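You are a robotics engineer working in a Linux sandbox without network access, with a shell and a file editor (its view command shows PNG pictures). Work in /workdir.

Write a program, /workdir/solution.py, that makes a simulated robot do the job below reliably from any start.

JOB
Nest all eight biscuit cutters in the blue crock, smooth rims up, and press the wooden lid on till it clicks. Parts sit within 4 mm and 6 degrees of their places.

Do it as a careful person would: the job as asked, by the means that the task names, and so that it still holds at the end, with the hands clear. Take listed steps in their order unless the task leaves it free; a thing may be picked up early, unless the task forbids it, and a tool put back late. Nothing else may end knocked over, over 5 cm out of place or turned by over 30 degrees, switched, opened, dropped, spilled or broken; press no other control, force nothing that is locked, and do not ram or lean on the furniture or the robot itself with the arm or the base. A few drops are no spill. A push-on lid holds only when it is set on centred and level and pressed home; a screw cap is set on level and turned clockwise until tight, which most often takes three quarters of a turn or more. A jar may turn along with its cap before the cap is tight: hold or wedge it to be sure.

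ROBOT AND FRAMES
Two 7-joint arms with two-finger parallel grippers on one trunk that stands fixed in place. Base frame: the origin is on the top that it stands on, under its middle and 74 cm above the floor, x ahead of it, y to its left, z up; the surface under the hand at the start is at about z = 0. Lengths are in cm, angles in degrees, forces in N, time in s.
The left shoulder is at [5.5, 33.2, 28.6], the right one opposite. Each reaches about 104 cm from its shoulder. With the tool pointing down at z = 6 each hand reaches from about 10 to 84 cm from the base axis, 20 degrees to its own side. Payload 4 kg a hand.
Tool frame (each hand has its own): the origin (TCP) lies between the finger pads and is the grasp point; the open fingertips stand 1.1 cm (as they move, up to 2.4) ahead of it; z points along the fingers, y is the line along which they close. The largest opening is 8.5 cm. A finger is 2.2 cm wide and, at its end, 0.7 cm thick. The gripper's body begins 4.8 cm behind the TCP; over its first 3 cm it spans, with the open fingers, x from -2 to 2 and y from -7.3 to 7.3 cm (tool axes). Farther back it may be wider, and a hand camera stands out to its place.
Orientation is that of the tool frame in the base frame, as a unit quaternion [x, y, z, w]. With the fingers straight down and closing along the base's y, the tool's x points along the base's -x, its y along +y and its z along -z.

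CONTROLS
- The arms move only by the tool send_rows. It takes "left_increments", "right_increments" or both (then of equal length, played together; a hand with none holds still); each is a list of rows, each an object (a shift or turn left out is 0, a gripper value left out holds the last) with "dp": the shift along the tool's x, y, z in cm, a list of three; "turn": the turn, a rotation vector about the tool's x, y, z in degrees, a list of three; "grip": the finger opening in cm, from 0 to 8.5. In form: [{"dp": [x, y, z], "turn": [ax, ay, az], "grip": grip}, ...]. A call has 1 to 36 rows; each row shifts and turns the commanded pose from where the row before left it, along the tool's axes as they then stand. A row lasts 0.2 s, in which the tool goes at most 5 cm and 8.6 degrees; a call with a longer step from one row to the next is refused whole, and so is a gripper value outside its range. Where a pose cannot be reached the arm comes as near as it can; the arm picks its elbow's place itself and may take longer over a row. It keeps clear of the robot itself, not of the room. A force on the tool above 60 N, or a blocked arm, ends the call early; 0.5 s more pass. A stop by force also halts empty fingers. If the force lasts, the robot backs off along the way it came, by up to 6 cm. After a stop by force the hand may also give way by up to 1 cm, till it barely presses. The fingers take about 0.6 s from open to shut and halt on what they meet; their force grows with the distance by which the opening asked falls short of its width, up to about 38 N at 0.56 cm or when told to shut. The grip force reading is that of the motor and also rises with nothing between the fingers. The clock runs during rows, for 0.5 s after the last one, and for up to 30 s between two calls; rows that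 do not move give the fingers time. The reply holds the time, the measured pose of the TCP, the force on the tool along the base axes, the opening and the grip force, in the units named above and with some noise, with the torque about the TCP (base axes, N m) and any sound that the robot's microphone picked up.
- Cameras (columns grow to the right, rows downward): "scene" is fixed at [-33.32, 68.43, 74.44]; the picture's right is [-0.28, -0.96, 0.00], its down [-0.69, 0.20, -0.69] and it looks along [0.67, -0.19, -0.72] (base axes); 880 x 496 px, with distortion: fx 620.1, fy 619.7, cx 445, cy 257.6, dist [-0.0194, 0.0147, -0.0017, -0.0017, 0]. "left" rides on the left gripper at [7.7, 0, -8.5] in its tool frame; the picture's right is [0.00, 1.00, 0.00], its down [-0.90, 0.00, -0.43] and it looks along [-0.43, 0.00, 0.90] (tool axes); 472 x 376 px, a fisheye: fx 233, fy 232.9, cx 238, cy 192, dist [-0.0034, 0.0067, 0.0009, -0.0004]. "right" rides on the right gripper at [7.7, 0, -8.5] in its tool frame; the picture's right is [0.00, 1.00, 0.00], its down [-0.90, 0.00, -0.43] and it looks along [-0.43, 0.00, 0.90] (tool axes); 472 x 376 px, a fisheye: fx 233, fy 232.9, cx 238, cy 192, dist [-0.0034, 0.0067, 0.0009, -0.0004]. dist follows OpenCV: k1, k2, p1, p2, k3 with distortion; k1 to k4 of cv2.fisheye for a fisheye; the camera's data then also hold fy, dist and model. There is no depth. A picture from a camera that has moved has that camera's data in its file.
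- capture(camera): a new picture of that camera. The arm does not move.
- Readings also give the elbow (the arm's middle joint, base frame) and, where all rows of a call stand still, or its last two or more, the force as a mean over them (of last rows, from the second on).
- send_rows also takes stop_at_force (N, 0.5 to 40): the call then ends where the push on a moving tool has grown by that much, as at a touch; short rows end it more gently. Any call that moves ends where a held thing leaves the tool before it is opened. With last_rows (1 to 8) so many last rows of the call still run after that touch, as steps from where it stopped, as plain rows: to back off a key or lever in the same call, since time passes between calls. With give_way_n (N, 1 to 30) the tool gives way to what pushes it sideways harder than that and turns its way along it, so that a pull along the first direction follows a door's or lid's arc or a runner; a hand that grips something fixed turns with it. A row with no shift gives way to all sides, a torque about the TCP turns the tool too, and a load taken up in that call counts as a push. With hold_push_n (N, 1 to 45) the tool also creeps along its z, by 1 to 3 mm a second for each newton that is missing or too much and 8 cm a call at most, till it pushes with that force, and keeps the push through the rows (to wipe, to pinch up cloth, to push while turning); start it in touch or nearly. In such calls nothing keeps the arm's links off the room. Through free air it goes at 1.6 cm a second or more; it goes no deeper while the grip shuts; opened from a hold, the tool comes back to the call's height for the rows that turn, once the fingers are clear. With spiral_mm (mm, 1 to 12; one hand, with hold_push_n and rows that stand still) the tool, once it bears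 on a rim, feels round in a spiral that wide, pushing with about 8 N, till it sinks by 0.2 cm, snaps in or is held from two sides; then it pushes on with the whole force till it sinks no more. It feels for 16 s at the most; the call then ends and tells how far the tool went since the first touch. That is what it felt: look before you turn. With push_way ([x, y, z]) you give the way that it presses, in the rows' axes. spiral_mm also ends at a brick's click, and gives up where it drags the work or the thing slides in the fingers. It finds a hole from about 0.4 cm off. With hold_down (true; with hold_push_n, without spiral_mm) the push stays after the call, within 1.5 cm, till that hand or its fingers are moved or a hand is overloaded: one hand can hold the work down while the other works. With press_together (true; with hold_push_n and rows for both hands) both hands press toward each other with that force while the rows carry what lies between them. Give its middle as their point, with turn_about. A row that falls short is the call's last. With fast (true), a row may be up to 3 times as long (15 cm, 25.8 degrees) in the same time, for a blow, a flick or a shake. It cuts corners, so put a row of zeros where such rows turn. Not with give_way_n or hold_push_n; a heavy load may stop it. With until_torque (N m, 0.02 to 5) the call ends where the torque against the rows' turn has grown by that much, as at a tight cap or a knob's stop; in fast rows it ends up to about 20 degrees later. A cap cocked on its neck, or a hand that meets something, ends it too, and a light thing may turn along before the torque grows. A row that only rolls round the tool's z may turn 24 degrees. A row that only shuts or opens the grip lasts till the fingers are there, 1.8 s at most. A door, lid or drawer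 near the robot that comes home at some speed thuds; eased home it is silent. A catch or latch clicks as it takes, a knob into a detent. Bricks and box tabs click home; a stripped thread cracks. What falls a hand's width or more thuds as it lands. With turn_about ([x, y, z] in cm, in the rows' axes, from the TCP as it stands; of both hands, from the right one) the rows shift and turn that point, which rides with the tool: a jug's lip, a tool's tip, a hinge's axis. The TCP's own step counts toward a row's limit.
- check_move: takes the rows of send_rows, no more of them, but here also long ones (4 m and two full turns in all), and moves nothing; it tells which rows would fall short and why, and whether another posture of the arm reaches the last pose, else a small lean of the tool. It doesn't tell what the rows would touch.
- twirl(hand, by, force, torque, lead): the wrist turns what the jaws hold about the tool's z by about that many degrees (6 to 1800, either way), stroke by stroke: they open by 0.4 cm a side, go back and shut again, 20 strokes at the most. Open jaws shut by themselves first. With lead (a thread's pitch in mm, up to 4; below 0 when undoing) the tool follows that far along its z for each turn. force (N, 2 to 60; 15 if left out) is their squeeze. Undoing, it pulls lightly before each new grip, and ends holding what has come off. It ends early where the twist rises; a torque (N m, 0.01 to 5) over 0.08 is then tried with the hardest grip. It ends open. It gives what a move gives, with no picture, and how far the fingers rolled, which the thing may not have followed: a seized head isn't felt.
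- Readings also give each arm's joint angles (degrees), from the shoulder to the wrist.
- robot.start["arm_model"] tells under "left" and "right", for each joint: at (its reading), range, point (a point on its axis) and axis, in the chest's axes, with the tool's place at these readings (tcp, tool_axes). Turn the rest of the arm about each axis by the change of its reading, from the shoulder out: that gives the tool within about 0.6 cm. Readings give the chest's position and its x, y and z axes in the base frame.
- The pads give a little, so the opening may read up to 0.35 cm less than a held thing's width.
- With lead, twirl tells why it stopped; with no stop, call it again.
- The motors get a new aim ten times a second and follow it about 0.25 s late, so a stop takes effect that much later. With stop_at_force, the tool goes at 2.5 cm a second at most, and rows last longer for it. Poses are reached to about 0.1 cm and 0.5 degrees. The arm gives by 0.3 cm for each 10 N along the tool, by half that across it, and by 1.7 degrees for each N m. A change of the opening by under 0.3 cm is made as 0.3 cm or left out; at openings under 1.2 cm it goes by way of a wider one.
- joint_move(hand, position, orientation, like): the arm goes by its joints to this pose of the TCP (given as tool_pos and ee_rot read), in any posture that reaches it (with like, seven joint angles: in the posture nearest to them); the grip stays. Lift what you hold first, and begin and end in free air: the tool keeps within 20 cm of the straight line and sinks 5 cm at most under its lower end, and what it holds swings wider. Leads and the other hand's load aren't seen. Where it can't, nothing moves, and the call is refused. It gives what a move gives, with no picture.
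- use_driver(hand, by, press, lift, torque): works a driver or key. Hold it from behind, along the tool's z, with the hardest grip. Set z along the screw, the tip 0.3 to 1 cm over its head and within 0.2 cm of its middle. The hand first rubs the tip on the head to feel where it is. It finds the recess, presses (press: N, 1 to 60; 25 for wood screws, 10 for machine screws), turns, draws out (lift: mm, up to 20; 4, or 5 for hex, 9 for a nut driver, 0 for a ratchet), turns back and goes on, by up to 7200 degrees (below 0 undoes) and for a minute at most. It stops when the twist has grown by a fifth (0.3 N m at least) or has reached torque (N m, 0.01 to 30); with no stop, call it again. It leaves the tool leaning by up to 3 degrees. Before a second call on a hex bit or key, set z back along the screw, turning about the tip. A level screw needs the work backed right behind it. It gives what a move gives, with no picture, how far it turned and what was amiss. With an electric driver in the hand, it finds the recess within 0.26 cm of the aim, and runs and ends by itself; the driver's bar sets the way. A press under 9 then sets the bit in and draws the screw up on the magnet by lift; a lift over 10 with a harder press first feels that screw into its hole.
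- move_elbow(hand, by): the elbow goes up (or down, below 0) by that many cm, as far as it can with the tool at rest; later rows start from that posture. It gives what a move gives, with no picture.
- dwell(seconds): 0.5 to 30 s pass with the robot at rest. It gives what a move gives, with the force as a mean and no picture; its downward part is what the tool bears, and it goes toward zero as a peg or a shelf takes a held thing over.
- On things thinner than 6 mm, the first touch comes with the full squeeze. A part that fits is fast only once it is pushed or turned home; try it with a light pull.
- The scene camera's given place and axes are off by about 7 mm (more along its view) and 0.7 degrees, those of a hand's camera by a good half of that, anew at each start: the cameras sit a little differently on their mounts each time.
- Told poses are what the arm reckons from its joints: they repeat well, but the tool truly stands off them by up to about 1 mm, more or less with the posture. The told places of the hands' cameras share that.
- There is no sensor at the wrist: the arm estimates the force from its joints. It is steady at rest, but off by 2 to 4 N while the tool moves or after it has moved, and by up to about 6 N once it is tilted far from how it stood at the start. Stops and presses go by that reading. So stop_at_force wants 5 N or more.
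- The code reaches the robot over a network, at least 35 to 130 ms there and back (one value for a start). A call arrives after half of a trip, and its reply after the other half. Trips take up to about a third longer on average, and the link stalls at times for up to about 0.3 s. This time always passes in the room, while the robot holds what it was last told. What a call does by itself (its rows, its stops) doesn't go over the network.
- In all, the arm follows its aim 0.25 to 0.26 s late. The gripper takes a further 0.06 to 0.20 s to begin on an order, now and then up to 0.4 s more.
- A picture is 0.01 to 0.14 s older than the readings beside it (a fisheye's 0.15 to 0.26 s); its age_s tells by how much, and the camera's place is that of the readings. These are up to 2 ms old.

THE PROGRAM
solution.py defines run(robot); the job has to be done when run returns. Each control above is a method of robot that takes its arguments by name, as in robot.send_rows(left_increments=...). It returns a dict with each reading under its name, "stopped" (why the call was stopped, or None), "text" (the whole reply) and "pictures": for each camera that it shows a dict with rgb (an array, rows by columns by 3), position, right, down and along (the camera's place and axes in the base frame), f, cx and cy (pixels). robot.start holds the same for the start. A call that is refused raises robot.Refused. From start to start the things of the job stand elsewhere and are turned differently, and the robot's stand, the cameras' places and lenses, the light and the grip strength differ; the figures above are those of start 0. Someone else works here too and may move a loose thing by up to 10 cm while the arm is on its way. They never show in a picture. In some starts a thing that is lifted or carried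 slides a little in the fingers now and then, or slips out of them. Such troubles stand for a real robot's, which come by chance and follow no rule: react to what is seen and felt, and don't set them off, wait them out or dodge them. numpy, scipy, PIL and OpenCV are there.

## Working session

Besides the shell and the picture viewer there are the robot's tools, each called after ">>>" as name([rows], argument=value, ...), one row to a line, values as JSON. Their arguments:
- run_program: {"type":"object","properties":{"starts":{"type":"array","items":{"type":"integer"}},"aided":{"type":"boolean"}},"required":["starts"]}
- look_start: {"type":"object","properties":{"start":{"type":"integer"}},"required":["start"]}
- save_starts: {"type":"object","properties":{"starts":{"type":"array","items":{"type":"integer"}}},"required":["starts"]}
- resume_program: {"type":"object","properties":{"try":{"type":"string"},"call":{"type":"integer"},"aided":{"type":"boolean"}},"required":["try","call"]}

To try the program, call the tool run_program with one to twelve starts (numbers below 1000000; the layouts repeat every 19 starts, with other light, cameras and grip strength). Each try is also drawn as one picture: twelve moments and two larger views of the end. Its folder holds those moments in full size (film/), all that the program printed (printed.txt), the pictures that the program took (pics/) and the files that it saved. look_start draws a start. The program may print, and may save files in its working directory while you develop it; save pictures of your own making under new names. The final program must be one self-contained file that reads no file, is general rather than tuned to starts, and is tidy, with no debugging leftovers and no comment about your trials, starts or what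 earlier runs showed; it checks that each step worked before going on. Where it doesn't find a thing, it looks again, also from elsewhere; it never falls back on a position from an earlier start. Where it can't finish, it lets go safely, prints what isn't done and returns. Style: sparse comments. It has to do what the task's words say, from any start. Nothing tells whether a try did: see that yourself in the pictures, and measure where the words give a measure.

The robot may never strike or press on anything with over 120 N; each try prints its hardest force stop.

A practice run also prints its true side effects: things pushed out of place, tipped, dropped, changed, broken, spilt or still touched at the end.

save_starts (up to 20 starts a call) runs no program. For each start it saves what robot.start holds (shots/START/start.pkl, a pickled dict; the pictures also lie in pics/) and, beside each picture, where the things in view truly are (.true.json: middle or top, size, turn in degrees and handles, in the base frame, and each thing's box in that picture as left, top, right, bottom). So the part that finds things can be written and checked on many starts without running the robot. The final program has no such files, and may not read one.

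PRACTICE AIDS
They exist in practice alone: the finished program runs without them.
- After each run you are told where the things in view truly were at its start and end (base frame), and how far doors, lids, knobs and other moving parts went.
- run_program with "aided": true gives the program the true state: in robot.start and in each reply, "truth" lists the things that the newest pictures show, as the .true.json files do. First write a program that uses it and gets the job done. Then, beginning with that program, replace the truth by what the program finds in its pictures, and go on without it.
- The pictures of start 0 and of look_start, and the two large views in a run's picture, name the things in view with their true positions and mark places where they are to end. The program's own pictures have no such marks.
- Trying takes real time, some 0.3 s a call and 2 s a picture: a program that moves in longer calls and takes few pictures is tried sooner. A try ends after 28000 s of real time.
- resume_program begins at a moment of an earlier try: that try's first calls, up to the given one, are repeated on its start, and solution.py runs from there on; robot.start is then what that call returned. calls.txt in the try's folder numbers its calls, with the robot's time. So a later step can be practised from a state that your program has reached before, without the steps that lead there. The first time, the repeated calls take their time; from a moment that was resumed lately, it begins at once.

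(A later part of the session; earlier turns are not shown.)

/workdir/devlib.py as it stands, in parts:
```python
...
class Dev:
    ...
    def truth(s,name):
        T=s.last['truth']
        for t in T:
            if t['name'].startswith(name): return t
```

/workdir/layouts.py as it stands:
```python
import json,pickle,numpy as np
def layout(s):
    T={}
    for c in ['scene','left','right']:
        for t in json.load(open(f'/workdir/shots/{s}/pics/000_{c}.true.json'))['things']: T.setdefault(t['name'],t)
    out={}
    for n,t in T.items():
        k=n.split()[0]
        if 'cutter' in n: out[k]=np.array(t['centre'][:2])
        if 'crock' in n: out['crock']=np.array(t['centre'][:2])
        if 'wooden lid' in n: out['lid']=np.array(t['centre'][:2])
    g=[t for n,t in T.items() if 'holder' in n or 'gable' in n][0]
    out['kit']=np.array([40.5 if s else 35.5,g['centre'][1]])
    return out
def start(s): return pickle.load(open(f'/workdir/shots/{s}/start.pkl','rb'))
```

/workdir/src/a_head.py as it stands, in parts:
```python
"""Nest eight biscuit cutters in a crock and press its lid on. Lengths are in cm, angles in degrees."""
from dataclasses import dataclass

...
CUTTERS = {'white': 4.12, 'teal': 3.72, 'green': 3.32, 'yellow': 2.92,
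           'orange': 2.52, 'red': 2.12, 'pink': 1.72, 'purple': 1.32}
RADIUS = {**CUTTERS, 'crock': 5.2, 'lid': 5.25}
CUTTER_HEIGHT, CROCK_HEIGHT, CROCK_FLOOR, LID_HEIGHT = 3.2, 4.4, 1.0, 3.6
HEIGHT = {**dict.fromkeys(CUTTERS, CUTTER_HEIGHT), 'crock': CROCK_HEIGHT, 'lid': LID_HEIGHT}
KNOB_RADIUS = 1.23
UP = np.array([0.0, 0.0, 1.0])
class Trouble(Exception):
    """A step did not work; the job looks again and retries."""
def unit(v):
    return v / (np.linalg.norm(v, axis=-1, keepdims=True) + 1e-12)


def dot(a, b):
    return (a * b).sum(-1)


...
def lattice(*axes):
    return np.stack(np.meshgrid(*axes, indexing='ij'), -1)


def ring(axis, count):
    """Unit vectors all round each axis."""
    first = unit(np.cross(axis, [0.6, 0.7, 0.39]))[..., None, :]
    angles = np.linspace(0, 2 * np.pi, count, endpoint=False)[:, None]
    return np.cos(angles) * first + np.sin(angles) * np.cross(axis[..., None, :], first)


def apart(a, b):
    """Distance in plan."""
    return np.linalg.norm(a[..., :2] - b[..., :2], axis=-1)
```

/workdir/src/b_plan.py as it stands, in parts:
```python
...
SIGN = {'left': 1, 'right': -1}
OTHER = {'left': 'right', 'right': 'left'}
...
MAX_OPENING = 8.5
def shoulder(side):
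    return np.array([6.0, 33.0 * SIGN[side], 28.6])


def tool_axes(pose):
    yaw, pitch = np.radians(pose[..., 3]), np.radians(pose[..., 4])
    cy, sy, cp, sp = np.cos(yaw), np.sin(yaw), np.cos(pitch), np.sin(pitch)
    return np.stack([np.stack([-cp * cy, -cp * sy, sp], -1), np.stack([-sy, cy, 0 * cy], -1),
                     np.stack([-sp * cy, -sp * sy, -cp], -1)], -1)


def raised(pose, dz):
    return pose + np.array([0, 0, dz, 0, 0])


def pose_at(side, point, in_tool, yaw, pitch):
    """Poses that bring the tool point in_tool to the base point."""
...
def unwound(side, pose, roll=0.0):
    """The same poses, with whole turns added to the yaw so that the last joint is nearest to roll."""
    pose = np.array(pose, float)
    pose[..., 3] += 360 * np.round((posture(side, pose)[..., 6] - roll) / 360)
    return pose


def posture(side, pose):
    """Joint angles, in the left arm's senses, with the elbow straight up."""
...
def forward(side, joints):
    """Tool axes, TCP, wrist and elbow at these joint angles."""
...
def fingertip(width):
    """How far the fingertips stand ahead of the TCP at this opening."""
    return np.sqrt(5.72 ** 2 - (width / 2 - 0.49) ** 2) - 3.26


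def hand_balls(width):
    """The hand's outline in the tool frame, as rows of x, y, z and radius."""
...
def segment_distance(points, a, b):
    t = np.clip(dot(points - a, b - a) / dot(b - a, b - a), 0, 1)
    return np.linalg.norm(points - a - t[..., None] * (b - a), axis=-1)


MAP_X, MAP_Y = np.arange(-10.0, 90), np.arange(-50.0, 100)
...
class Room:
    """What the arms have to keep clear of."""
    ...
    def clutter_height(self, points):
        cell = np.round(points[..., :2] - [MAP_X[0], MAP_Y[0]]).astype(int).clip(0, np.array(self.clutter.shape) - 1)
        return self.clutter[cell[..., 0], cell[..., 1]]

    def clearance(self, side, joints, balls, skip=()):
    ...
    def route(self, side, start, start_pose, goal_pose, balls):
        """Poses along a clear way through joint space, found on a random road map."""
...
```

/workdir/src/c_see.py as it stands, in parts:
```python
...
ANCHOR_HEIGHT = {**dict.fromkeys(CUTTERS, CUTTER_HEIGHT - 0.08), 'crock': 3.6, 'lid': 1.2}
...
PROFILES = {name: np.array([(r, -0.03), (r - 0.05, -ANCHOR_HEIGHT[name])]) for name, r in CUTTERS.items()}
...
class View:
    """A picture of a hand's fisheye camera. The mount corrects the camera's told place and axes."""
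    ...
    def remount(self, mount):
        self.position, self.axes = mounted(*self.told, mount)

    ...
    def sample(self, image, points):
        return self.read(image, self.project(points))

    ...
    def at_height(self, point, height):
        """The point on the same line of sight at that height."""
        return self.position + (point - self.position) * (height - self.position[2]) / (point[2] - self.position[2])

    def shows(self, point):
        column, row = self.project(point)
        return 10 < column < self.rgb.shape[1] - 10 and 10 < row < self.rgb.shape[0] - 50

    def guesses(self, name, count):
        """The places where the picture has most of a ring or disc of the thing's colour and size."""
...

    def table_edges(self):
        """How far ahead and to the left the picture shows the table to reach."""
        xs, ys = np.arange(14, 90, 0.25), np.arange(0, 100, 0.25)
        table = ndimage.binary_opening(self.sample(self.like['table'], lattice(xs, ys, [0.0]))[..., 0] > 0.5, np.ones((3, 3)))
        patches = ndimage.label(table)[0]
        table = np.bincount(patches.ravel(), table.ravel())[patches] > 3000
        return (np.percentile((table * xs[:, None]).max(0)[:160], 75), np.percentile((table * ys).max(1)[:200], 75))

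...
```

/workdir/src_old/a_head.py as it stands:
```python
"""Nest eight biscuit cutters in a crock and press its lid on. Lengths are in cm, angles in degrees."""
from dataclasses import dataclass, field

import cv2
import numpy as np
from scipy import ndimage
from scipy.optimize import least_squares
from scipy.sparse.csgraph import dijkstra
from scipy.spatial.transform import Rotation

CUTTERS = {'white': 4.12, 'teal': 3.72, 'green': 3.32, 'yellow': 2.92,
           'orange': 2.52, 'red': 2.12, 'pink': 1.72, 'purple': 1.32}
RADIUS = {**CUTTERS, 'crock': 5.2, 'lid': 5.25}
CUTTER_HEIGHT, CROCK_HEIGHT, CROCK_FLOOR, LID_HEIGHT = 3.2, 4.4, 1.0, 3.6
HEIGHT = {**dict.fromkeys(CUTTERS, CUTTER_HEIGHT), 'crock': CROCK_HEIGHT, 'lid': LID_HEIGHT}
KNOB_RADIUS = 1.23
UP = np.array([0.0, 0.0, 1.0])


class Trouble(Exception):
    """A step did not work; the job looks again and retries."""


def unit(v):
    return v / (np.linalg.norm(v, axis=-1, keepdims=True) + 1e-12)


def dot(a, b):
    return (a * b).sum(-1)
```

View /workdir/v/a.png

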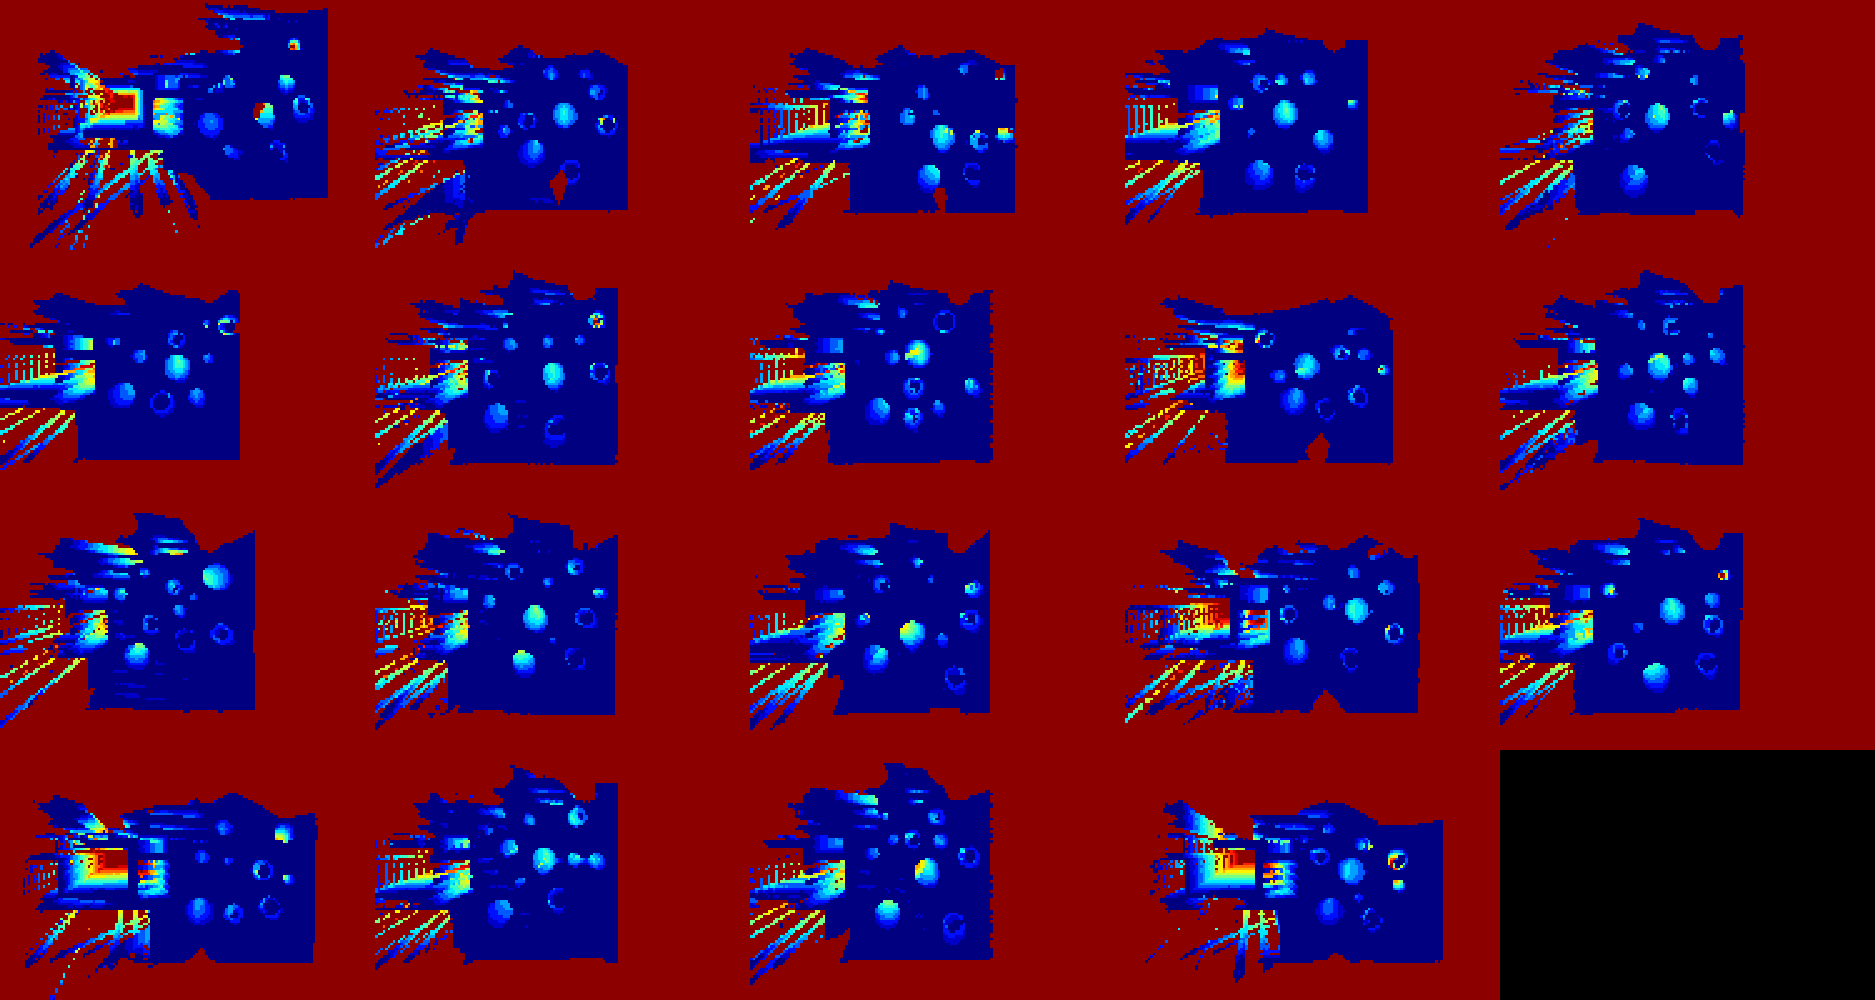

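```bash
cd /workdir && python3 - <<'EOF'
s=open('/workdir/src/c_see.py').read()
i=s.index("    def table_edges")
s=s[:i]+'''    def find(self, name, expected=None):
        """The thing standing on the table, or None. Away from where it is expected it has to show more plainly."""
        def standing(guess, least_score, least_cover):
            if apart(guess, self.position) > 1.6 * (self.position[2] - guess[2]):
                return None
            fit = self.fit(name, guess)
            anchor = self.at_height(fit.anchor, ANCHOR_HEIGHT[name])
            seen, due = (np.linalg.norm(point - self.position) for point in (fit.anchor, anchor))
            size_error = (RADIUS[name] / seen - RADIUS[name] / due) * self.lens['f']
            if fit.score > least_score and fit.cover > least_cover and abs(size_error + 0.5) < 1.2 + 0.04 * RADIUS[name] * self.lens['f'] / due:
                return Fit(anchor, UP, fit.score, fit.cover)
            return None

        plain = 0.5 if name in CUTTERS and name != 'white' else 0.43
        fits = [standing(expected, 0.28, 0.5)] if expected is not None and self.shows(expected) else []
        if not any(fit and fit.score > plain for fit in fits):
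            fits += [standing(guess, plain, 0.75) for guess in self.guesses(name, 2)]
        return max(filter(None, fits), key=lambda fit: fit.score, default=None)

    def bare_table(self):
        table = cv2.morphologyEx(np.uint8(self.like['table'] > 0.5), cv2.MORPH_OPEN, np.ones((3, 3)))
        patches = ndimage.label(table)[0]
        return np.float32(np.bincount(patches.ravel(), table.ravel())[patches] > 1500)

    def table_edges(self):
        """How far ahead and to the left the picture shows the table to reach."""
        xs, ys = np.arange(14, 90, 0.25), np.arange(0, 100, 0.25)
        table = self.sample(self.bare_table(), lattice(xs, ys, [0.0]))[..., 0] > 0.5
        return np.percentile([(table * xs[:, None]).max(0)[:160], (table * ys).max(1)[:160]], 75, axis=1)

    def skyline(self):
        """For each cell of the map, the least height at which the table can be seen past it."""
        levels = np.arange(0, 30, 2.0)
        clear = self.sample(self.bare_table(), lattice(MAP_X, MAP_Y, levels)) > 0.9
        clear[..., -1] = True
        return levels[clear.argmax(-1)]


@dataclass
class Fit:
    anchor: np.ndarray
    axis: np.ndarray
    score: float
    cover: float


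def mounted(position, axes, mount):
    return position + axes @ mount[:3], axes @ Rotation.from_rotvec(mount[3:], degrees=True).as_matrix()


@dataclass
class Sighting:
    side: str
    position: np.ndarray
    axes: np.ndarray
    ray: np.ndarray
    height: float
    landmark: int


def sighted(sightings, mount):
    """Where the lines of sight meet the heights of their things."""
    positions, axes = mounted(np.array([s.position for s in sightings]), np.array([s.axes for s in sightings]), mount)
    rays = np.einsum('nij,nj->ni', axes, [s.ray for s in sightings])
    return positions + rays * (([s.height for s in sightings] - positions[:, 2]) / rays[:, 2])[:, None]


class Scene:
    """What the pictures have shown: the things' places, the walls, the clutter and the cameras' mounts."""

    def __init__(self):
        self.mounts = {side: np.zeros(6) for side in SIGN}
        self.calibrated = set()
        self.latest, self.sightings = {}, []
        self.landmarks = itertools.count()
        self.touched = set()
        self.walls = np.array([55.0, 38.0])
        self.skyline = np.full((len(MAP_X), len(MAP_Y)), 28.0)

    def place(self, name):
        sighting = self.latest.get(name)
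        return sighted([sighting], self.mounts[sighting.side])[0] if sighting else None

    def study(self, side, picture, names):
        """Looks for these things in the picture. Returns the view and the names of those found."""
        view, found = View(picture, self.mounts[side]), set()
        for name in names:
            before = self.place(name)
            fit = view.find(name, before)
            if fit is None:
                continue
            doubt = 0.4 if side in self.calibrated else 3.0
            unmoved = before is not None and name not in self.touched and apart(before, fit.anchor) < doubt
            landmark = self.latest[name].landmark if unmoved else next(self.landmarks)
            ray = unit(fit.anchor - view.position)
            self.latest[name] = Sighting(side, *view.told, ray @ view.axes, ANCHOR_HEIGHT[name], landmark)
            self.touched.discard(name)
            found.add(name)
            if fit.cover > 0.9 and ray[2] < -0.6:
                self.sightings.append(self.latest[name])
        if side in self.calibrated:
            self.calibrate(side)
            view.remount(self.mounts[side])
        return view, found

    def calibrate(self, side):
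        """Finds the mount with which the sightings of each landmark agree."""
        sightings = [s for s in self.sightings if s.side == side]
        group = np.unique([s.landmark for s in sightings], return_inverse=True)[1]
        if len(sightings) - len(set(group)) < 4:
            return
        rays = np.array([s.axes @ s.ray for s in sightings])
        weights = -rays[:, 2] / (0.03 + 0.0012 * np.array([s.position[2] for s in sightings]))

        def errors(mount):
            places = sighted(sightings, mount)[:, :2]
            means = np.stack([np.bincount(group, p * weights ** 2) / np.bincount(group, weights ** 2) for p in places.T], 1)
            return np.concatenate([((places - means[group]) * weights[:, None]).ravel(), mount / 0.6])

        self.mounts[side] = least_squares(errors, self.mounts[side], loss='soft_l1').x
        self.calibrated.add(side)

    def chart(self, side, view):
        view.remount(self.mounts[side])
        self.walls = np.maximum(self.walls, view.table_edges() - (0.4 if side in self.calibrated else 2.0))
        self.skyline = np.minimum(self.skyline, view.skyline())

    def room(self, limbs):
        cells = lattice(MAP_X, MAP_Y)
        cylinders = {name: (*self.place(name)[:2], RADIUS[name], HEIGHT[name]) for name in self.latest}
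        for x, y, radius, _ in cylinders.values():
            self.skyline[apart(cells, np.array([x, y])) < radius + 2.5] = 0
        inside = (cells[..., 0] > 15) & (cells < self.walls - 2).all(-1)
        clutter = ndimage.grey_opening(self.skyline * inside, 2)
        return Room(*self.walls, ndimage.maximum_filter(clutter, 5), cylinders, limbs)
'''
open('/workdir/src/c_see.py','w').write(s)
s=open('/workdir/src/a_head.py').read()
s=s.replace("from dataclasses","import itertools\nfrom dataclasses")
open('/workdir/src/a_head.py','w').write(s)
s=open('/workdir/src/b_plan.py').read()
s=s.replace("t = np.clip(dot(points - a, b - a) / dot(b - a, b - a), 0, 1)","t = np.clip(dot(points - a, b - a) / (dot(b - a, b - a) + 1e-9), 0, 1)")
open('/workdir/src/b_plan.py','w').write(s)
EOF
cat > src/d_arm.py <<'EOF'


# ---------------------------------------------------------------- moving one arm

class Arm:
    def __init__(self, robot, side):
        self.robot, self.side = robot, side
        self.senses = np.array([SIGN[side], 1] * 3 + [SIGN[side]])
        self.sounds = ''
        self.read(robot.start)
        self.resync()

    def read(self, reply):
        """Takes in the readings. Returns why the call was stopped, or None."""
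        self.position = np.array(reply[f'{self.side}_tool_pos'])
        self.axes = Rotation.from_quat(reply[f'{self.side}_ee_rot']).as_matrix()
        self.width = reply[f'{self.side}_width']
        self.joints = reply[f'{self.side}_joint angles'] * self.senses
        self.sounds += str(reply.get('heard', ''))
        return reply['stopped']

    def resync(self):
        """Takes the measured pose for the commanded one."""
        self.aim, self.aim_axes = self.position, self.axes
        yaw = np.degrees(np.arctan2(-self.axes[0, 1], self.axes[1, 1]))
        pitch = np.degrees(np.arctan2(self.axes[2, 0], -self.axes[2, 2]))
        self.pose = unwound(self.side, [*self.position, yaw, pitch], self.joints[6])

    def limbs(self):
        axes, tcp, wrist, elbow = forward(self.side, self.joints)
        return [(shoulder(self.side), elbow, 6.5), (elbow, wrist, 6.5), (wrist, tcp - 7 * axes[:, 2], 10.0)]

    def swing(self, pose):
        """Goes to the pose by the joints, with the elbow up."""
        turn = Rotation.from_matrix(tool_axes(pose)).as_quat()
        try:
            stopped = self.read(self.robot.joint_move(hand=self.side, position=pose[:3].tolist(), orientation=turn.tolist(),
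                                                      like=(posture(self.side, pose) * self.senses).tolist()))
        except self.robot.Refused:
            return self.move(pose)
        self.pose, self.aim, self.aim_axes = pose, pose[:3], tool_axes(pose)
        return self.settle(stopped)

    def move(self, *waypoints, speed=2.0, **options):
        """Goes straight through the waypoints, easing at each. Returns why it was stopped, or None."""
        poses, last = [], self.pose
        for goal in waypoints:
            change = goal - last
            count = int(np.ceil(max(np.linalg.norm(change[:3]) / speed, np.hypot(*change[3:]) / 6, 0.1))) + 2
            steps = np.minimum(np.minimum(np.arange(count) + 1, count - np.arange(count)), 3)
            poses += list(last + np.outer(steps.cumsum() / steps.sum(), change))
            last = goal
        for first in range(0, len(poses), 36):
            rows = []
            for pose in poses[first:first + 36]:
                axes = tool_axes(pose)
                turn = Rotation.from_matrix(self.aim_axes.T @ axes).as_rotvec(degrees=True)
                rows.append({'dp': ((pose[:3] - self.aim) @ self.aim_axes).tolist(), 'turn': turn.tolist()})
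                self.pose, self.aim, self.aim_axes = pose, pose[:3], axes
            stopped = self.settle(self.send(rows, **options))
            if stopped:
                return stopped
        return None

    def settle(self, stopped):
        if stopped or np.linalg.norm(self.position - self.aim) > 0.4:
            self.resync()
        return stopped

    def send(self, rows, **options):
        return self.read(self.robot.send_rows(**{f'{self.side}_increments': rows}, **options))

    def grip(self, width):
        self.send([{'grip': float(min(width, MAX_OPENING))}])

    def picture(self):
        self.read(self.robot.dwell(seconds=0.5))
        return self.robot.capture(camera=self.side)['pictures'][self.side]
EOF
cat > src/e_job.py <<'EOF'


# ---------------------------------------------------------------- the job

YAWS, PITCHES = lattice(np.arange(0, 360, 7.5), np.arange(-50, 51, 10.0)).reshape(-1, 2).T
PARKED = {'left': [40, 33, 66, 180, 33], 'right': [30, -25, 38, 200, 0]}
IN_VIEW = [7, 0, 5.5]
SEATED_LID = 3.6
GIRTH = {**{name: 2 * r for name, r in CUTTERS.items()}, 'lid': 2 * KNOB_RADIUS}


@dataclass
class Hold:
    """A thing in the fingers: its anchor in the tool frame, and the tool's pitch at which it is upright."""
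    name: str
    anchor: np.ndarray
    pitch: float

    @property
    def axis(self):
        return tool_axes(np.array([0, 0, 0, 0, self.pitch]))[2]

    def balls(self):
        corners = [self.anchor + r * ring(self.axis, 12) + z * self.axis for r, z in PROFILES[self.name][:2]]
        return np.vstack([hand_balls(GIRTH[self.name]), np.pad(np.vstack(corners), ((0, 0), (0, 1)))])


def planned_anchor(name, pitch):
    """Where the anchor lies in the tool frame when the fingertips take the top of the thing."""
    sin, cos = np.sin(np.radians(pitch)), np.cos(np.radians(pitch))
    depth = (1.4 if name in CUTTERS else 1.9) - 0.9 * abs(sin)
    below_top = HEIGHT[name] - ANCHOR_HEIGHT[name]
    return np.stack([-below_top * sin, 0 * sin, fingertip(GIRTH[name]) - depth / cos + below_top * cos], -1)


def viewpoint(side, point, poses):
    """Poses beside these from which the camera sees the point past the fingers."""
    looks = pose_at(side, point, IN_VIEW, poses[..., 3], poses[..., 4])
    looks[..., 2] = np.maximum(looks[..., 2], poses[..., 2] + 3.5)
    return looks


def approach(side, point, poses):
    """The stages of the way down to these poses."""
    return [viewpoint(side, point, poses), raised(poses, 3.5), raised(poses, 1.5), poses]


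def nest_poses(side, name, centre, anchor, yaw, pitch):
    """Poses that hold the lid on the crock, or a cutter as deep in it as the fingertips allow."""
    poses = pose_at(side, np.array([*centre[:2], SEATED_LID + ANCHOR_HEIGHT['lid']]), anchor, yaw, pitch)
    if name in CUTTERS:
        lean = np.radians(poses[..., 4])
        poses[..., 2] = CROCK_HEIGHT + 0.25 + fingertip(GIRTH[name]) * np.cos(lean) + 1.1 * abs(np.sin(lean))
    return poses


class Job:
    def __init__(self, robot):
        self.arms = {side: Arm(robot, side) for side in SIGN}
        self.arm, self.hold = None, None
        self.nested, self.closed = [], False
        self.scene_camera = np.array(robot.start['pictures']['scene']['position'])
        self.scene = Scene()
        for side in SIGN:
            self.scene.chart(side, self.scene.study(side, robot.start['pictures'][side], RADIUS)[0])

    # ------------------------------------------------------------ getting about

    def room(self, alone=False):
        camera = [(self.scene_camera, self.scene_camera, 5.0)]
        return self.scene.room({side: camera + ([] if alone else arm.limbs()) for side, arm in self.arms.items()})

    def balls(self, arm):
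        return self.hold.balls() if self.hold and arm is self.arm else hand_balls(arm.width)

    def check(self, stopped):
        if self.hold and abs(self.arm.width - GIRTH[self.hold.name]) > 0.6:
            name, self.hold = self.hold.name, None
            raise Trouble(f'{name} slipped out of the fingers')
        if stopped:
            raise Trouble(stopped)

    def travel(self, goal, arm=None):
        arm = arm or self.arm
        for pose in self.room().route(arm.side, arm.joints, arm.pose, goal, self.balls(arm)):
            self.check(arm.swing(pose))

    def use(self, side):
        """Gives the table to this arm, with the other one out of its way."""
        if self.arm is self.arms[side]:
            return
        other = self.arms[OTHER[side]]
        other.grip(3.0)
        self.travel(unwound(other.side, PARKED[other.side]), other)
        self.arm = self.arms[side]
        if side not in self.scene.calibrated:
            self.survey()

    # ------------------------------------------------------------ looking

    def look(self):
        loose = [name for name in RADIUS if name not in self.nested and not (self.hold and name == self.hold.name)]
        view, found = self.scene.study(self.arm.side, self.arm.picture(), loose)
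        self.scene.chart(self.arm.side, view)
        self.check(None)
        return view, found

    def look_over(self, point, height, roll=None):
        """Takes a picture with the camera as nearly over the point as the arm can bring it."""
        arm = self.arm
        rolls = np.arange(-135, 136, 45) if roll is None else [roll]
        dx, dy, dz, rolls = lattice(np.arange(-30, 31, 5), np.arange(-30, 31, 5), [0, 6], rolls).reshape(-1, 4).T
        poses = np.stack([point[0] + dx, point[1] + dy, height + dz, 0 * dx, 0 * dx], 1)
        poses[:, 3] = posture(arm.side, poses)[:, 6] - rolls
        cost = 4 * apart(poses[:, :3] + 5 * tool_axes(poses)[..., 0], point) + 4 * dz + 0.05 * abs(rolls - arm.joints[6])
        cost += self.room().strain(arm.side, [poses], self.balls(arm))
        if not np.isfinite(cost.min()):
            raise Trouble('no place to look from')
        self.travel(poses[cost.argmin()])
        return self.look()

    def survey(self):
        """Looks the table over from several sides, which also shows how the camera sits on the hand."""
        side, views = self.arm.side, []
        self.arm.grip(MAX_OPENING)
        places = [self.scene.place(name)[:2] for name in self.scene.latest] or [np.array([38, 20])]
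        middle, turn = np.mean(places, 0), 1 if self.arm.joints[6] > 0 else -1
        for shift, height, roll in (((-6, 7), 17, 120), ((7, 3), 22, 0), ((-2, -8), 17, -120), ((4, 8), 15, -50), ((0, 0), 24, 60)):
            views.append(self.look_over(middle + shift, height, roll * turn)[0])
            if len(views) >= 3:
                self.scene.calibrate(side)
            if side in self.scene.calibrated:
                break
        for view in views:
            self.scene.chart(side, view)

    def search(self, name):
        """Looks for a thing where it was last seen, then all over the table."""
        last = self.scene.place(name)
        far, left = self.scene.walls
        spots = lattice(np.linspace(18, far - 16, 3), np.linspace(left - 52, left - 10, 3)).reshape(-1, 2)
        spots = list(spots[np.argsort(apart(spots, self.arm.position if last is None else last))])
        for spot in ([] if last is None else [last]) + spots:
            if name in self.look_over(spot, 20)[1]:
                return
        self.scene.latest.pop(name, None)
        raise Trouble(f'{name} is not to be seen')

    def hole(self, view):
        """The innermost rim in the crock, as the view shows it."""
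        centre = self.scene.place('crock')
        if not self.nested:
            return centre
        fit = self.in_nest(view, self.nested[-1])
        if fit is None:
            raise Trouble(f'{self.nested.pop()} is no longer in the crock')
        return fit.anchor

    def in_nest(self, view, name):
        level = CROCK_FLOOR + ANCHOR_HEIGHT[name]
        fit = view.fit(name, np.array([*self.scene.place('crock')[:2], level]), spread=0.6, nested=True)
        if fit.score < 0.3 or fit.cover < 0.55 or abs(fit.anchor[2] - level) > 1.2:
            return None
        return Fit(view.at_height(fit.anchor, level), UP, fit.score, fit.cover)

    # ------------------------------------------------------------ planning

    def grasps(self, side, name, place, room):
        poses = pose_at(side, place, planned_anchor(name, PITCHES), YAWS, PITCHES)
        return poses, room.strain(side, approach(side, place, poses), hand_balls(min(GIRTH[name] + 1.3, MAX_OPENING)), [name])

    def nestings(self, side, name, anchor, pitches, room):
        crock = self.scene.place('crock')
        poses = nest_poses(side, name, crock, anchor, YAWS, pitches)
        balls = hand_balls(min(GIRTH[name] + 0.8, MAX_OPENING))
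        return poses, room.strain(side, approach(side, crock, poses), balls, [name, 'crock'])

    def onward_cost(self, side, name, room):
        """For each stance of a grasp, the cost of taking the thing straight into the crock."""
        poses, strain = self.nestings(side, name, planned_anchor(name, PITCHES), PITCHES, room)
        strain = strain + 1000 * (abs(PITCHES + 5) > 36) + abs(PITCHES) * (0.3 if name in CUTTERS else 2)
        return np.where(PITCHES[:, None] == PITCHES, strain + 0.05 * abs(poses[:, None, 3] - poses[:, 3]), np.inf).min(1)

    def plan(self, name):
        """The best grasp: its cost, arm and pose, and whether the thing can go straight into the crock."""
        room, options = self.room(alone=True), []
        for side, arm in self.arms.items():
            poses, cost = self.grasps(side, name, self.scene.place(name), room)
            onward = self.onward_cost(side, name, room)
            cost = cost + abs(PITCHES) + np.minimum(onward, 200)
            if arm is self.arm:
                cost += 0.05 * abs(poses[:, 3] - arm.pose[3])
            elif self.arm or side == 'left':
                cost += 40 if side in self.scene.calibrated else 70
            best = cost.argmin()
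            options.append((cost[best], side, poses[best], onward[best] < 200))
        cost, side, pose, direct = min(options, key=lambda option: option[0])
        if not np.isfinite(cost):
            raise Trouble(f'neither hand can get at {name}')
        return side, pose, direct

    # ------------------------------------------------------------ handling

    def pick(self, name):
        """Takes the thing up. Returns whether it can go straight into the crock."""
        for _ in range(6):
            for needed in ('crock', name):
                if self.scene.place(needed) is None:
                    self.use(self.arm.side if self.arm else 'right')
                    self.search(needed)
            side, grasp, direct = self.plan(name)
            if self.arm is not self.arms[side]:
                self.use(side)
                continue
            arm, before = self.arm, self.scene.place(name)
            arm.grip(GIRTH[name] + 1.3)
            self.travel(viewpoint(side, before, grasp))
            if name not in self.look()[1]:
                self.search(name)
                continue
            place = self.scene.place(name)
            stages = approach(side, place, pose_at(side, place, planned_anchor(name, grasp[4]), *grasp[3:])[None])
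            if apart(place, before) < 1.0 and np.isfinite(self.room().strain(side, stages, hand_balls(arm.width), [name])):
                break
        else:
            raise Trouble(f'no steady grasp of {name}')
        above, grasp = stages[1][0], stages[3][0]
        self.scene.touched.add(name)
        self.check(arm.move(above, raised(grasp, HEIGHT[name] - 1.0)))
        self.check(arm.move(grasp + np.pad(arm.aim - arm.position, (0, 2)) * [1, 1, 0, 0, 0], speed=0.5, stop_at_force=8))
        arm.grip(0)
        if abs(arm.width - GIRTH[name]) > 0.35:
            raise Trouble(f'the fingers missed {name}')
        self.hold = Hold(name, (place - arm.position) @ arm.axes, grasp[4])
        self.scene.latest.pop(name)
        self.note('grasp', self.look()[0])
        self.check(arm.move(raised(arm.pose, 3.0), speed=1.5) or arm.move(raised(arm.pose, 2.5)))
        return direct

    def note(self, tag, view):
        pass

    def held_fit(self, view, hinge=False):
        arm, hold = self.arm, self.hold
        return view.fit(hold.name, arm.position + arm.axes @ hold.anchor, arm.axes @ hold.axis, 0.8, arm.axes[:, 1] if hinge else None)

    def line_up(self):
        """Brings the held thing over the crock. Returns the pose to lower it to and the pose to look from."""
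        arm, hold = self.arm, self.hold
        for _ in range(4):
            poses, strain = self.nestings(arm.side, hold.name, hold.anchor, np.full(len(YAWS), hold.pitch), self.room())
            cost = strain + 0.05 * abs(poses[:, 3] - arm.pose[3])
            if not np.isfinite(cost.min()):
                raise Trouble(f'no way into the crock with {hold.name}')
            yaw, before = poses[cost.argmin(), 3], self.scene.place('crock')
            lookout = viewpoint(arm.side, before, poses[cost.argmin()])
            self.travel(lookout)
            view, found = self.look()
            if 'crock' not in found:
                self.search('crock')
            elif apart(self.scene.place('crock'), before) < 1.0:
                break
        else:
            raise Trouble('the crock does not stay put')
        self.note('look', view)
        centre = self.scene.place('crock')
        if hold.name in CUTTERS:
            hole = self.hole(view)
            centre = hole + (centre - hole) * min(0.5, 0.04 / (apart(centre, hole) + 1e-6))
        goal = nest_poses(arm.side, hold.name, centre, hold.anchor, yaw, hold.pitch)
        self.scene.touched.add('crock')
        self.check(arm.move(raised(goal, 3.5), raised(goal, 2.1 if hold.name in CUTTERS else 1.5)))
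        foot = arm.position + arm.axes @ (hold.anchor - ANCHOR_HEIGHT[hold.name] * hold.axis)
        goal[:2] += centre[:2] - foot[:2]
        self.check(arm.move(np.array([*goal[:2], arm.pose[2] - 0.35, *goal[3:]]), speed=0.5))
        return goal, lookout

    def let_go(self):
        name, self.hold = self.hold.name, None
        self.arm.grip(GIRTH[name] + 0.8)
        self.check(self.arm.move(raised(self.arm.pose, 1.5), raised(self.arm.pose, 3.5), speed=1.0))

    def nest(self):
        arm, name = self.arm, self.hold.name
        goal, lookout = self.line_up()
        stopped = arm.move(goal, speed=0.4, stop_at_force=6)
        self.check(None)
        if stopped and arm.position[2] > goal[2] + 0.5:
            raise Trouble(f'{name} met a rim')
        self.let_go()
        self.check(arm.move(lookout))
        view, found = self.look()
        if self.in_nest(view, name) is None:
            raise Trouble(f'{name} is not seen in its place')
        self.scene.latest.pop(name, None)
        self.nested.append(name)

    def close(self):
        arm = self.arm
        goal, lookout = self.line_up()
        arm.sounds = ''
        arm.move(raised(goal, -1.0), speed=0.3, stop_at_force=6)
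        self.check(None)
        for force in (20, 30, 40):
            if 'snap' not in arm.sounds and 'click' not in arm.sounds:
                arm.send([{}] * 5, hold_push_n=force, push_way=(-UP @ arm.axes).tolist())
                arm.resync()
        if 'snap' not in arm.sounds and 'click' not in arm.sounds:
            raise Trouble('the lid did not click')
        self.let_go()
        self.closed = True

    def set_down(self):
        """Stands the held thing on a free spot from which it can go straight into the crock."""
        arm, hold, room = self.arm, self.hold, self.room(alone=True)
        spots = lattice(np.arange(15, room.far_wall - 10, 3), np.arange(-15, room.left_wall - 8, 3), [ANCHOR_HEIGHT[hold.name]]).reshape(-1, 3)
        gaps = np.min([apart(spots, np.array(c)) - c[2] for c in room.cylinders.values()], 0) - RADIUS[hold.name]
        spots = spots[(gaps > 2.5) & (room.clutter_height(spots[:, None] + 6 * ring(UP, 8)).max(1) == 0)]
        spots = spots[np.argsort(apart(spots, self.scene.place('crock')) + 0.3 * apart(spots, arm.position))]
        onward, options = {side: self.onward_cost(side, hold.name, room) for side in SIGN}, []
        for spot in spots:
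            poses = pose_at(arm.side, spot, hold.anchor, YAWS[PITCHES == 0], hold.pitch)
            balls = hand_balls(min(GIRTH[hold.name] + 0.8, MAX_OPENING))
            cost = self.room().strain(arm.side, [poses, raised(poses, 5.5)], balls) + 0.05 * abs(poses[:, 3] - arm.pose[3])
            if np.isfinite(cost.min()):
                again = min((self.grasps(side, hold.name, spot, room)[1] + abs(PITCHES) + onward[side]).min()
                            + 40 * (side != arm.side) for side in SIGN)
                options.append((cost.min() + again + 2 * len(options), poses[cost.argmin()]))
                if options[-1][0] < 40 or len(options) > 25:
                    break
        if not options:
            raise Trouble(f'no free spot for {hold.name}')
        goal = min(options, key=lambda option: option[0])[1]
        self.travel(raised(goal, 5.5))
        self.check(arm.move(raised(goal, 1.0)))
        arm.move(raised(goal, -0.1), speed=0.3, stop_at_force=6)
        self.check(None)
        self.let_go()
        self.look_over(goal, 14)

    def back_off(self):
        """After a trouble: lifts the hand clear, and puts down what it holds."""
        arm = self.arm
        if arm is None:
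            return
        if not self.hold and arm.position[2] < 8:
            arm.grip(arm.width + 0.8)
        if arm.position[2] < 9:
            self.check(arm.move(raised(arm.pose, 9.5 - arm.position[2]), speed=1.0))
        if self.hold:
            self.set_down()

    def step(self):
        name = next((name for name in CUTTERS if name not in self.nested), 'lid')
        if not self.pick(name):
            self.set_down()
        elif name == 'lid':
            self.close()
        else:
            self.nest()

    def work(self):
        troubled = False
        for _ in range(30):
            try:
                if troubled:
                    self.back_off()
                troubled = False
                if self.closed:
                    break
                self.step()
            except Trouble as trouble:
                print('Trouble:', trouble)
                troubled = True
        if self.arm:
            self.arm.move(raised(self.arm.pose, 8))


def run(robot):
    Job(robot).work()
EOF
cat > dev_log.py <<'EOF'


import pickle,time,sys,traceback
np.set_printoptions(precision=2,suppress=True,linewidth=220)
def _key(n): return 'crock' if 'crock' in n else 'lid' if 'wooden lid' in n else n.split()[0] if 'cutter' in n else n
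class Rec:
    def __init__(s,robot):
        s.r=robot; s.start=robot.start; s.Refused=robot.Refused; s.log=[('start',{},robot.start)]; s.truth={}; s.upd(robot.start); s.t=time.process_time()
    def upd(s,res):
        for t in res.get('truth',[]): s.truth[_key(t['name'])]=t
    def __getattr__(s,name):
        f=getattr(s.r,name)
        def g(**kw):
            fr=sys._getframe(1); st=[]
            while fr and fr.f_code.co_name!='work':
                st.append(fr.f_code.co_name); fr=fr.f_back
            tag='/'.join(x for x in st[::-1] if x not in('step','send','picture','g','wrapped'))
            cpu=time.process_time()-s.t
            try: res=f(**kw)
            except s.Refused as e:
                print('REFUSED',name,tag,e); raise
            s.upd(res); s.log.append((name+':'+tag,kw,res)); s.t=time.process_time()
            a=JOB.arms[kw.get('hand') or kw.get('camera') or ('left' if 'left_increments' in kw else 'right' if 'right_increments' in kw else JOB.arm.side)]
            if name not in('capture','dwell'):
                h=a.side; p=np.array(res[h+'_tool_pos']); R=Rotation.from_quat(res[h+'_ee_rot']).as_matrix()
                print(f'{len(s.log)-1:3d} {res["clock"]:6.1f} {h[0]} {tag:28s}',p,'ph %.0f'%np.degrees(np.arctan2(R[2,0],-R[2,2])),np.array(res[h+'_joint angles']).round().astype(int),'w',res[h+'_width'],'F',res[h+'_wrist_force'],res.get('heard',''),res['stopped'] or '','cpu %.1f'%cpu if cpu>2 else '')
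            return res
        return g
    def save(s): pickle.dump(s.log,open('log.pkl','wb'))
def tr(n):
    t=REC.truth.get(n)
    return None if t is None else np.array(t['centre'])
_study=Scene.study
def wrapped(self,side,picture,names):
    view,found=_study(self,side,picture,names)
    print('      see',len(REC.log)-1,self.mounts[side],self.walls,' '.join(f'{n}{(self.place(n)-tr(n))[:2] if tr(n) is not None else self.place(n)[:2].round(1)}' for n in found))
    return view,found
Scene.study=wrapped
def _note(self,tag,view):
    a,h=self.arm,self.hold; out=[]
    for hinge in(False,True):
        f=self.held_fit(view,hinge); ax=f.axis@a.axes
        out.append(f'{(f.anchor-a.position)@a.axes-h.anchor} {np.degrees(np.arctan2(ax[0],-ax[2]))-h.pitch:.1f} s{f.score:.2f}')
    t=tr(h.name)
    print('      HELD',tag,h.name,h.anchor,*out,'true',None if t is None else (t+[0,0,ANCHOR_HEIGHT[h.name]-HEIGHT[h.name]/2]-a.position)@a.axes-h.anchor,REC.truth.get(h.name,{}).get('tilt'))
Job.note=_note
_in=Job.in_nest
def _in_nest(self,view,name):
    f=_in(self,view,name); c=self.scene.place('crock'); g=view.fit(name,np.array([*c[:2],4.12]),spread=0.6,nested=True)
    print('      NEST',name,f is not None,(view.at_height(g.anchor,4.12)-c)[:2],'z %.2f s %.2f c %.2f'%(g.anchor[2],g.score,g.cover),'true',None if tr(name) is None else tr(name)-tr('crock'))
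    return f
Job.in_nest=_in_nest
def run(robot):
    global REC,JOB
    REC=Rec(robot)
    try:
        JOB=Job(REC); JOB.work()
    finally: REC.save()
EOF
cat > mk.sh <<'EOF'
#!/bin/sh
cd /workdir
cat src/a_head.py src/b_plan.py src/c_see.py src/d_arm.py src/e_job.py $1 > solution.py && python3 -c "import solution"
EOF
chmod +x mk.sh && ./mk.sh dev_log.py && cat > t10.py <<'EOF'
import solution as S, time, numpy as np, types
from layouts import *
S.Scene.study=S._study
for s in range(19):
    L=layout(s); st=start(s); t0=time.time()
    job=S.Job(types.SimpleNamespace(start=st))
    print(s,job.scene.walls,L['kit']+[32.5,64.8],'missing',[n for n in S.RADIUS if n not in job.scene.latest],'err',{n:round(float(S.apart(job.scene.place(n),L[n])),1) for n in job.scene.latest if S.apart(job.scene.place(n),L[n])>1.5},'%.1f'%(time.time()-t0))
    for side in S.SIGN:
        a=job.arms[side]
        try:
            way=job.room().route(side,a.joints,a.pose,S.unwound(side,S.PARKED[side]),S.hand_balls(3))
            q=[a.joints]+[S.posture(side,w) for w in way]; room=S.Room(*(L['kit']+[32.5,64.8]),job.room().clutter,{},{})
            print('   park',side,len(way),[room.clearance(side,np.linspace(x,y,8),S.hand_balls(3)).round(1) for x,y in zip(q,q[1:])])
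        except S.Trouble as e: print('   ',e)
EOF
python3 t10.py
```

```text
0 [62.56 78.5 ] [68. 81.] missing ['crock'] err {} 1.7
   park left 1 [array([ 7.8,  8.6,  9.6, 13. , 18.9, 21.8, 21.6, 24.4])]
   park right 2 [array([1.5, 1.3, 2.8, 2.5, 3. , 4.4, 5.7, 6.9]), array([6.9, 7.1, 7.3, 7.5, 7.7, 7.9, 8. , 8.1])]
1 [71.5 48.5] [73. 51.] missing [] err {'yellow': 1.6, 'teal': 1.6} 1.6
   park left 2 [array([0.8, 1.8, 1.5, 1.4, 2.8, 4.9, 8.4, 8.3]), array([8.3, 8.5, 8.6, 8.7, 8.9, 9. , 9.2, 9.3])]
   park right 1 [array([23.3,  9.1,  1.9,  3.7,  5.2,  6.5,  7.5,  8.1])]
2 [72.25 53.75] [73. 56.] missing [] err {} 1.3
   park left 1 [array([ 1. ,  2.3,  2.6,  3.4,  5.6,  9.4, 13.2, 14.3])]
   park right 2 [array([6.7, 2. , 3.3, 4.6, 8.5, 9.7, 8.2, 9.3]), array([ 9.3,  9.9, 16.5, 11. ,  7.9,  8.1,  8.2,  8.1])]
3 [72.75 44.25] [73. 46.] missing [] err {} 1.2
   park left 2 [array([4.5, 4.7, 3.6, 3.3, 3.8, 5.1, 5.7, 4.7]), array([4.7, 4.7, 4.6, 4.6, 4.5, 4.4, 4.4, 4.3])]
   park right 1 [array([23.6, 23.9,  6.7,  6.2,  5.5,  6.6,  7.5,  9.1])]
4 [73.   45.25] [73. 46.] missing [] err {} 1.6
   park left 2 [array([2.5, 3.5, 2.8, 2.8, 3.5, 5.4, 6.5, 3.6]), array([3.6, 3.7, 3.9, 4. , 4.1, 4.2, 4.2, 4.3])]
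   park right 1 [array([21.8, 24.3, 25.5,  6.4,  4.8,  6.2,  7.4,  8.1])]
5 [71.5  43.75] [73. 46.] missing [] err {} 1.6
   park left 2 [array([4.2, 4.7, 4.1, 4.3, 5. , 5.9, 5.9, 4.7]), array([4.7, 4.7, 4.6, 4.6, 4.5, 4.4, 4.4, 4.3])]
   park right 1 [array([23.4, 24.2, 25.6,  6.5,  7.4,  7.9,  8.2,  8.1])]
6 [73.25 44.25] [73. 46.] missing [] err {} 1.3
   park left 2 [array([1.7, 2.5, 3.3, 4.2, 4.9, 5.5, 5.2, 4.2]), array([4.2, 4.2, 4.2, 3.8, 3.7, 4.2, 4.3, 4.3])]
   park right 1 [array([23.4, 23.9,  5.7,  4. ,  5.4,  6.6,  7.5,  8.1])]
7 [72.75 44.  ] [73. 46.] missing [] err {} 1.6
   park left 2 [array([5.3, 5.6, 4.3, 3.6, 3.5, 4.4, 5.1, 3.8]), array([3.8, 4.1, 4.5, 4.7, 4.9, 4.8, 4.5, 4.3])]
   park right 1 [array([23.3, 24.1, 24.7,  8.1,  8.5,  8.6,  8.5,  9.1])]
8 [72.5 54.5] [73. 56.] missing [] err {} 1.6
   park left 1 [array([ 3.4,  4.3,  4.5,  5. ,  6.9, 10.1, 13.5, 14.3])]
   park right 1 [array([ 3.4,  4.2,  5.8, 13.1,  9.5,  7.1,  7.7,  8.1])]
9 [73.25 44.75] [73. 46.] missing ['white'] err {} 1.4
   park left 2 [array([0.7, 1.6, 2.6, 3.7, 4.7, 5.6, 5.5, 4.1]), array([4.1, 4.1, 4.2, 3.8, 3.7, 4.2, 4.3, 4.3])]
   park right 1 [array([23.3, 24.2, 25.7,  4.2,  5.7,  6.8,  7.6,  8.1])]
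10 [71.75 49.  ] [73. 51.] missing [] err {} 1.6
   park left 1 [array([1.3, 6.4, 9. , 7.5, 7.1, 8.4, 9.9, 9.3])]
   park right 1 [array([23.4, 24.1,  4. ,  5.4,  6.5,  7.4,  7.9,  8.1])]
11 [73. 44.] [73. 46.] missing [] err {} 1.6
   park left 1 [array([4.6, 8.7, 6.1, 4.2, 3.3, 4.1, 5.2, 4.3])]
   park right 1 [array([23.4, 23.9,  9.7,  7.2,  7.8,  8.1,  8.3,  9.1])]
12 [72.5 43.5] [73. 46.] missing [] err {} 1.6
   park left 1 [array([-1.1, -0.1,  0.9,  1.8,  2.6,  3.2,  3.8,  4.3])]
   park right 1 [array([23.1, 24.1,  8.9,  7.4,  5. ,  6.3,  7.3,  8.1])]
13 [72.   65.25] [73. 66.] missing [] err {'pink': 1.8} 1.4
   park left 1 [array([ 2.7,  5.2,  6.7,  8.9, 12.4, 17.4, 22.5, 24.3])]
   park right 1 [array([5.6, 6.8, 7.7, 8.3, 8.7, 8.8, 8.6, 8.1])]
14 [72.25 44.  ] [73. 46.] missing [] err {} 1.4
   park left 2 [array([1.4, 2.1, 2.8, 3.6, 4.5, 5.4, 4.9, 4.2]), array([4.2, 4.2, 4.2, 3.8, 3.7, 4.2, 4.3, 4.3])]
   park right 1 [array([23.4, 23.8,  8.2,  6. ,  6.8,  7.5,  7.9, 11.4])]
15 [72.5  73.81] [73. 76.] missing ['crock'] err {'white': 1.9, 'green': 1.6, 'pink': 2.0, 'purple': 1.5, 'teal': 1.9} 1.2
   park left 1 [array([14. , 16.4, 17.9, 19.9, 22.7, 24.4, 26. , 28.9])]
   park right 1 [array([ 3.7,  5. ,  6.1,  7. , 12.9,  8. ,  8.2,  8.1])]
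16 [71.5  44.75] [73. 46.] missing [] err {} 1.1
   park left 2 [array([0.8, 1.5, 2. , 2.2, 2.8, 3.9, 4.3, 4.4]), array([4.4, 4.3, 4.3, 4.3, 4.2, 4.2, 4.3, 4.3])]
   park right 1 [array([23.2, 24.1, 25.6,  6.7,  7.5,  8. ,  8.2,  8.1])]
17 [71.5 44. ] [73. 46.] missing [] err {} 1.0
   park left 2 [array([1.2, 3.7, 4.9, 4.3, 4.6, 5.7, 5.1, 3.9]), array([3.9, 4. , 4.3, 4.6, 5.1, 5.2, 4.6, 4.3])]
   park right 1 [array([23.3, 24.2, 25.6,  5.4,  6.6,  7.4,  7.9,  9.1])]
18 [72.25 74.5 ] [73. 76.] missing ['white', 'teal', 'yellow'] err {} 0.9
   park left 1 [array([12.4, 15.1, 16.9, 19.1, 21.4, 23.5, 25.5, 28.9])]
   park right 2 [array([-1.2,  0.2, -0.5,  2.7,  5.8, 10.8, 11.8, 15.8]), array([15.8, 18.5,  9.3,  9.7,  9. ,  7.4,  7.8,  8.1])]
```

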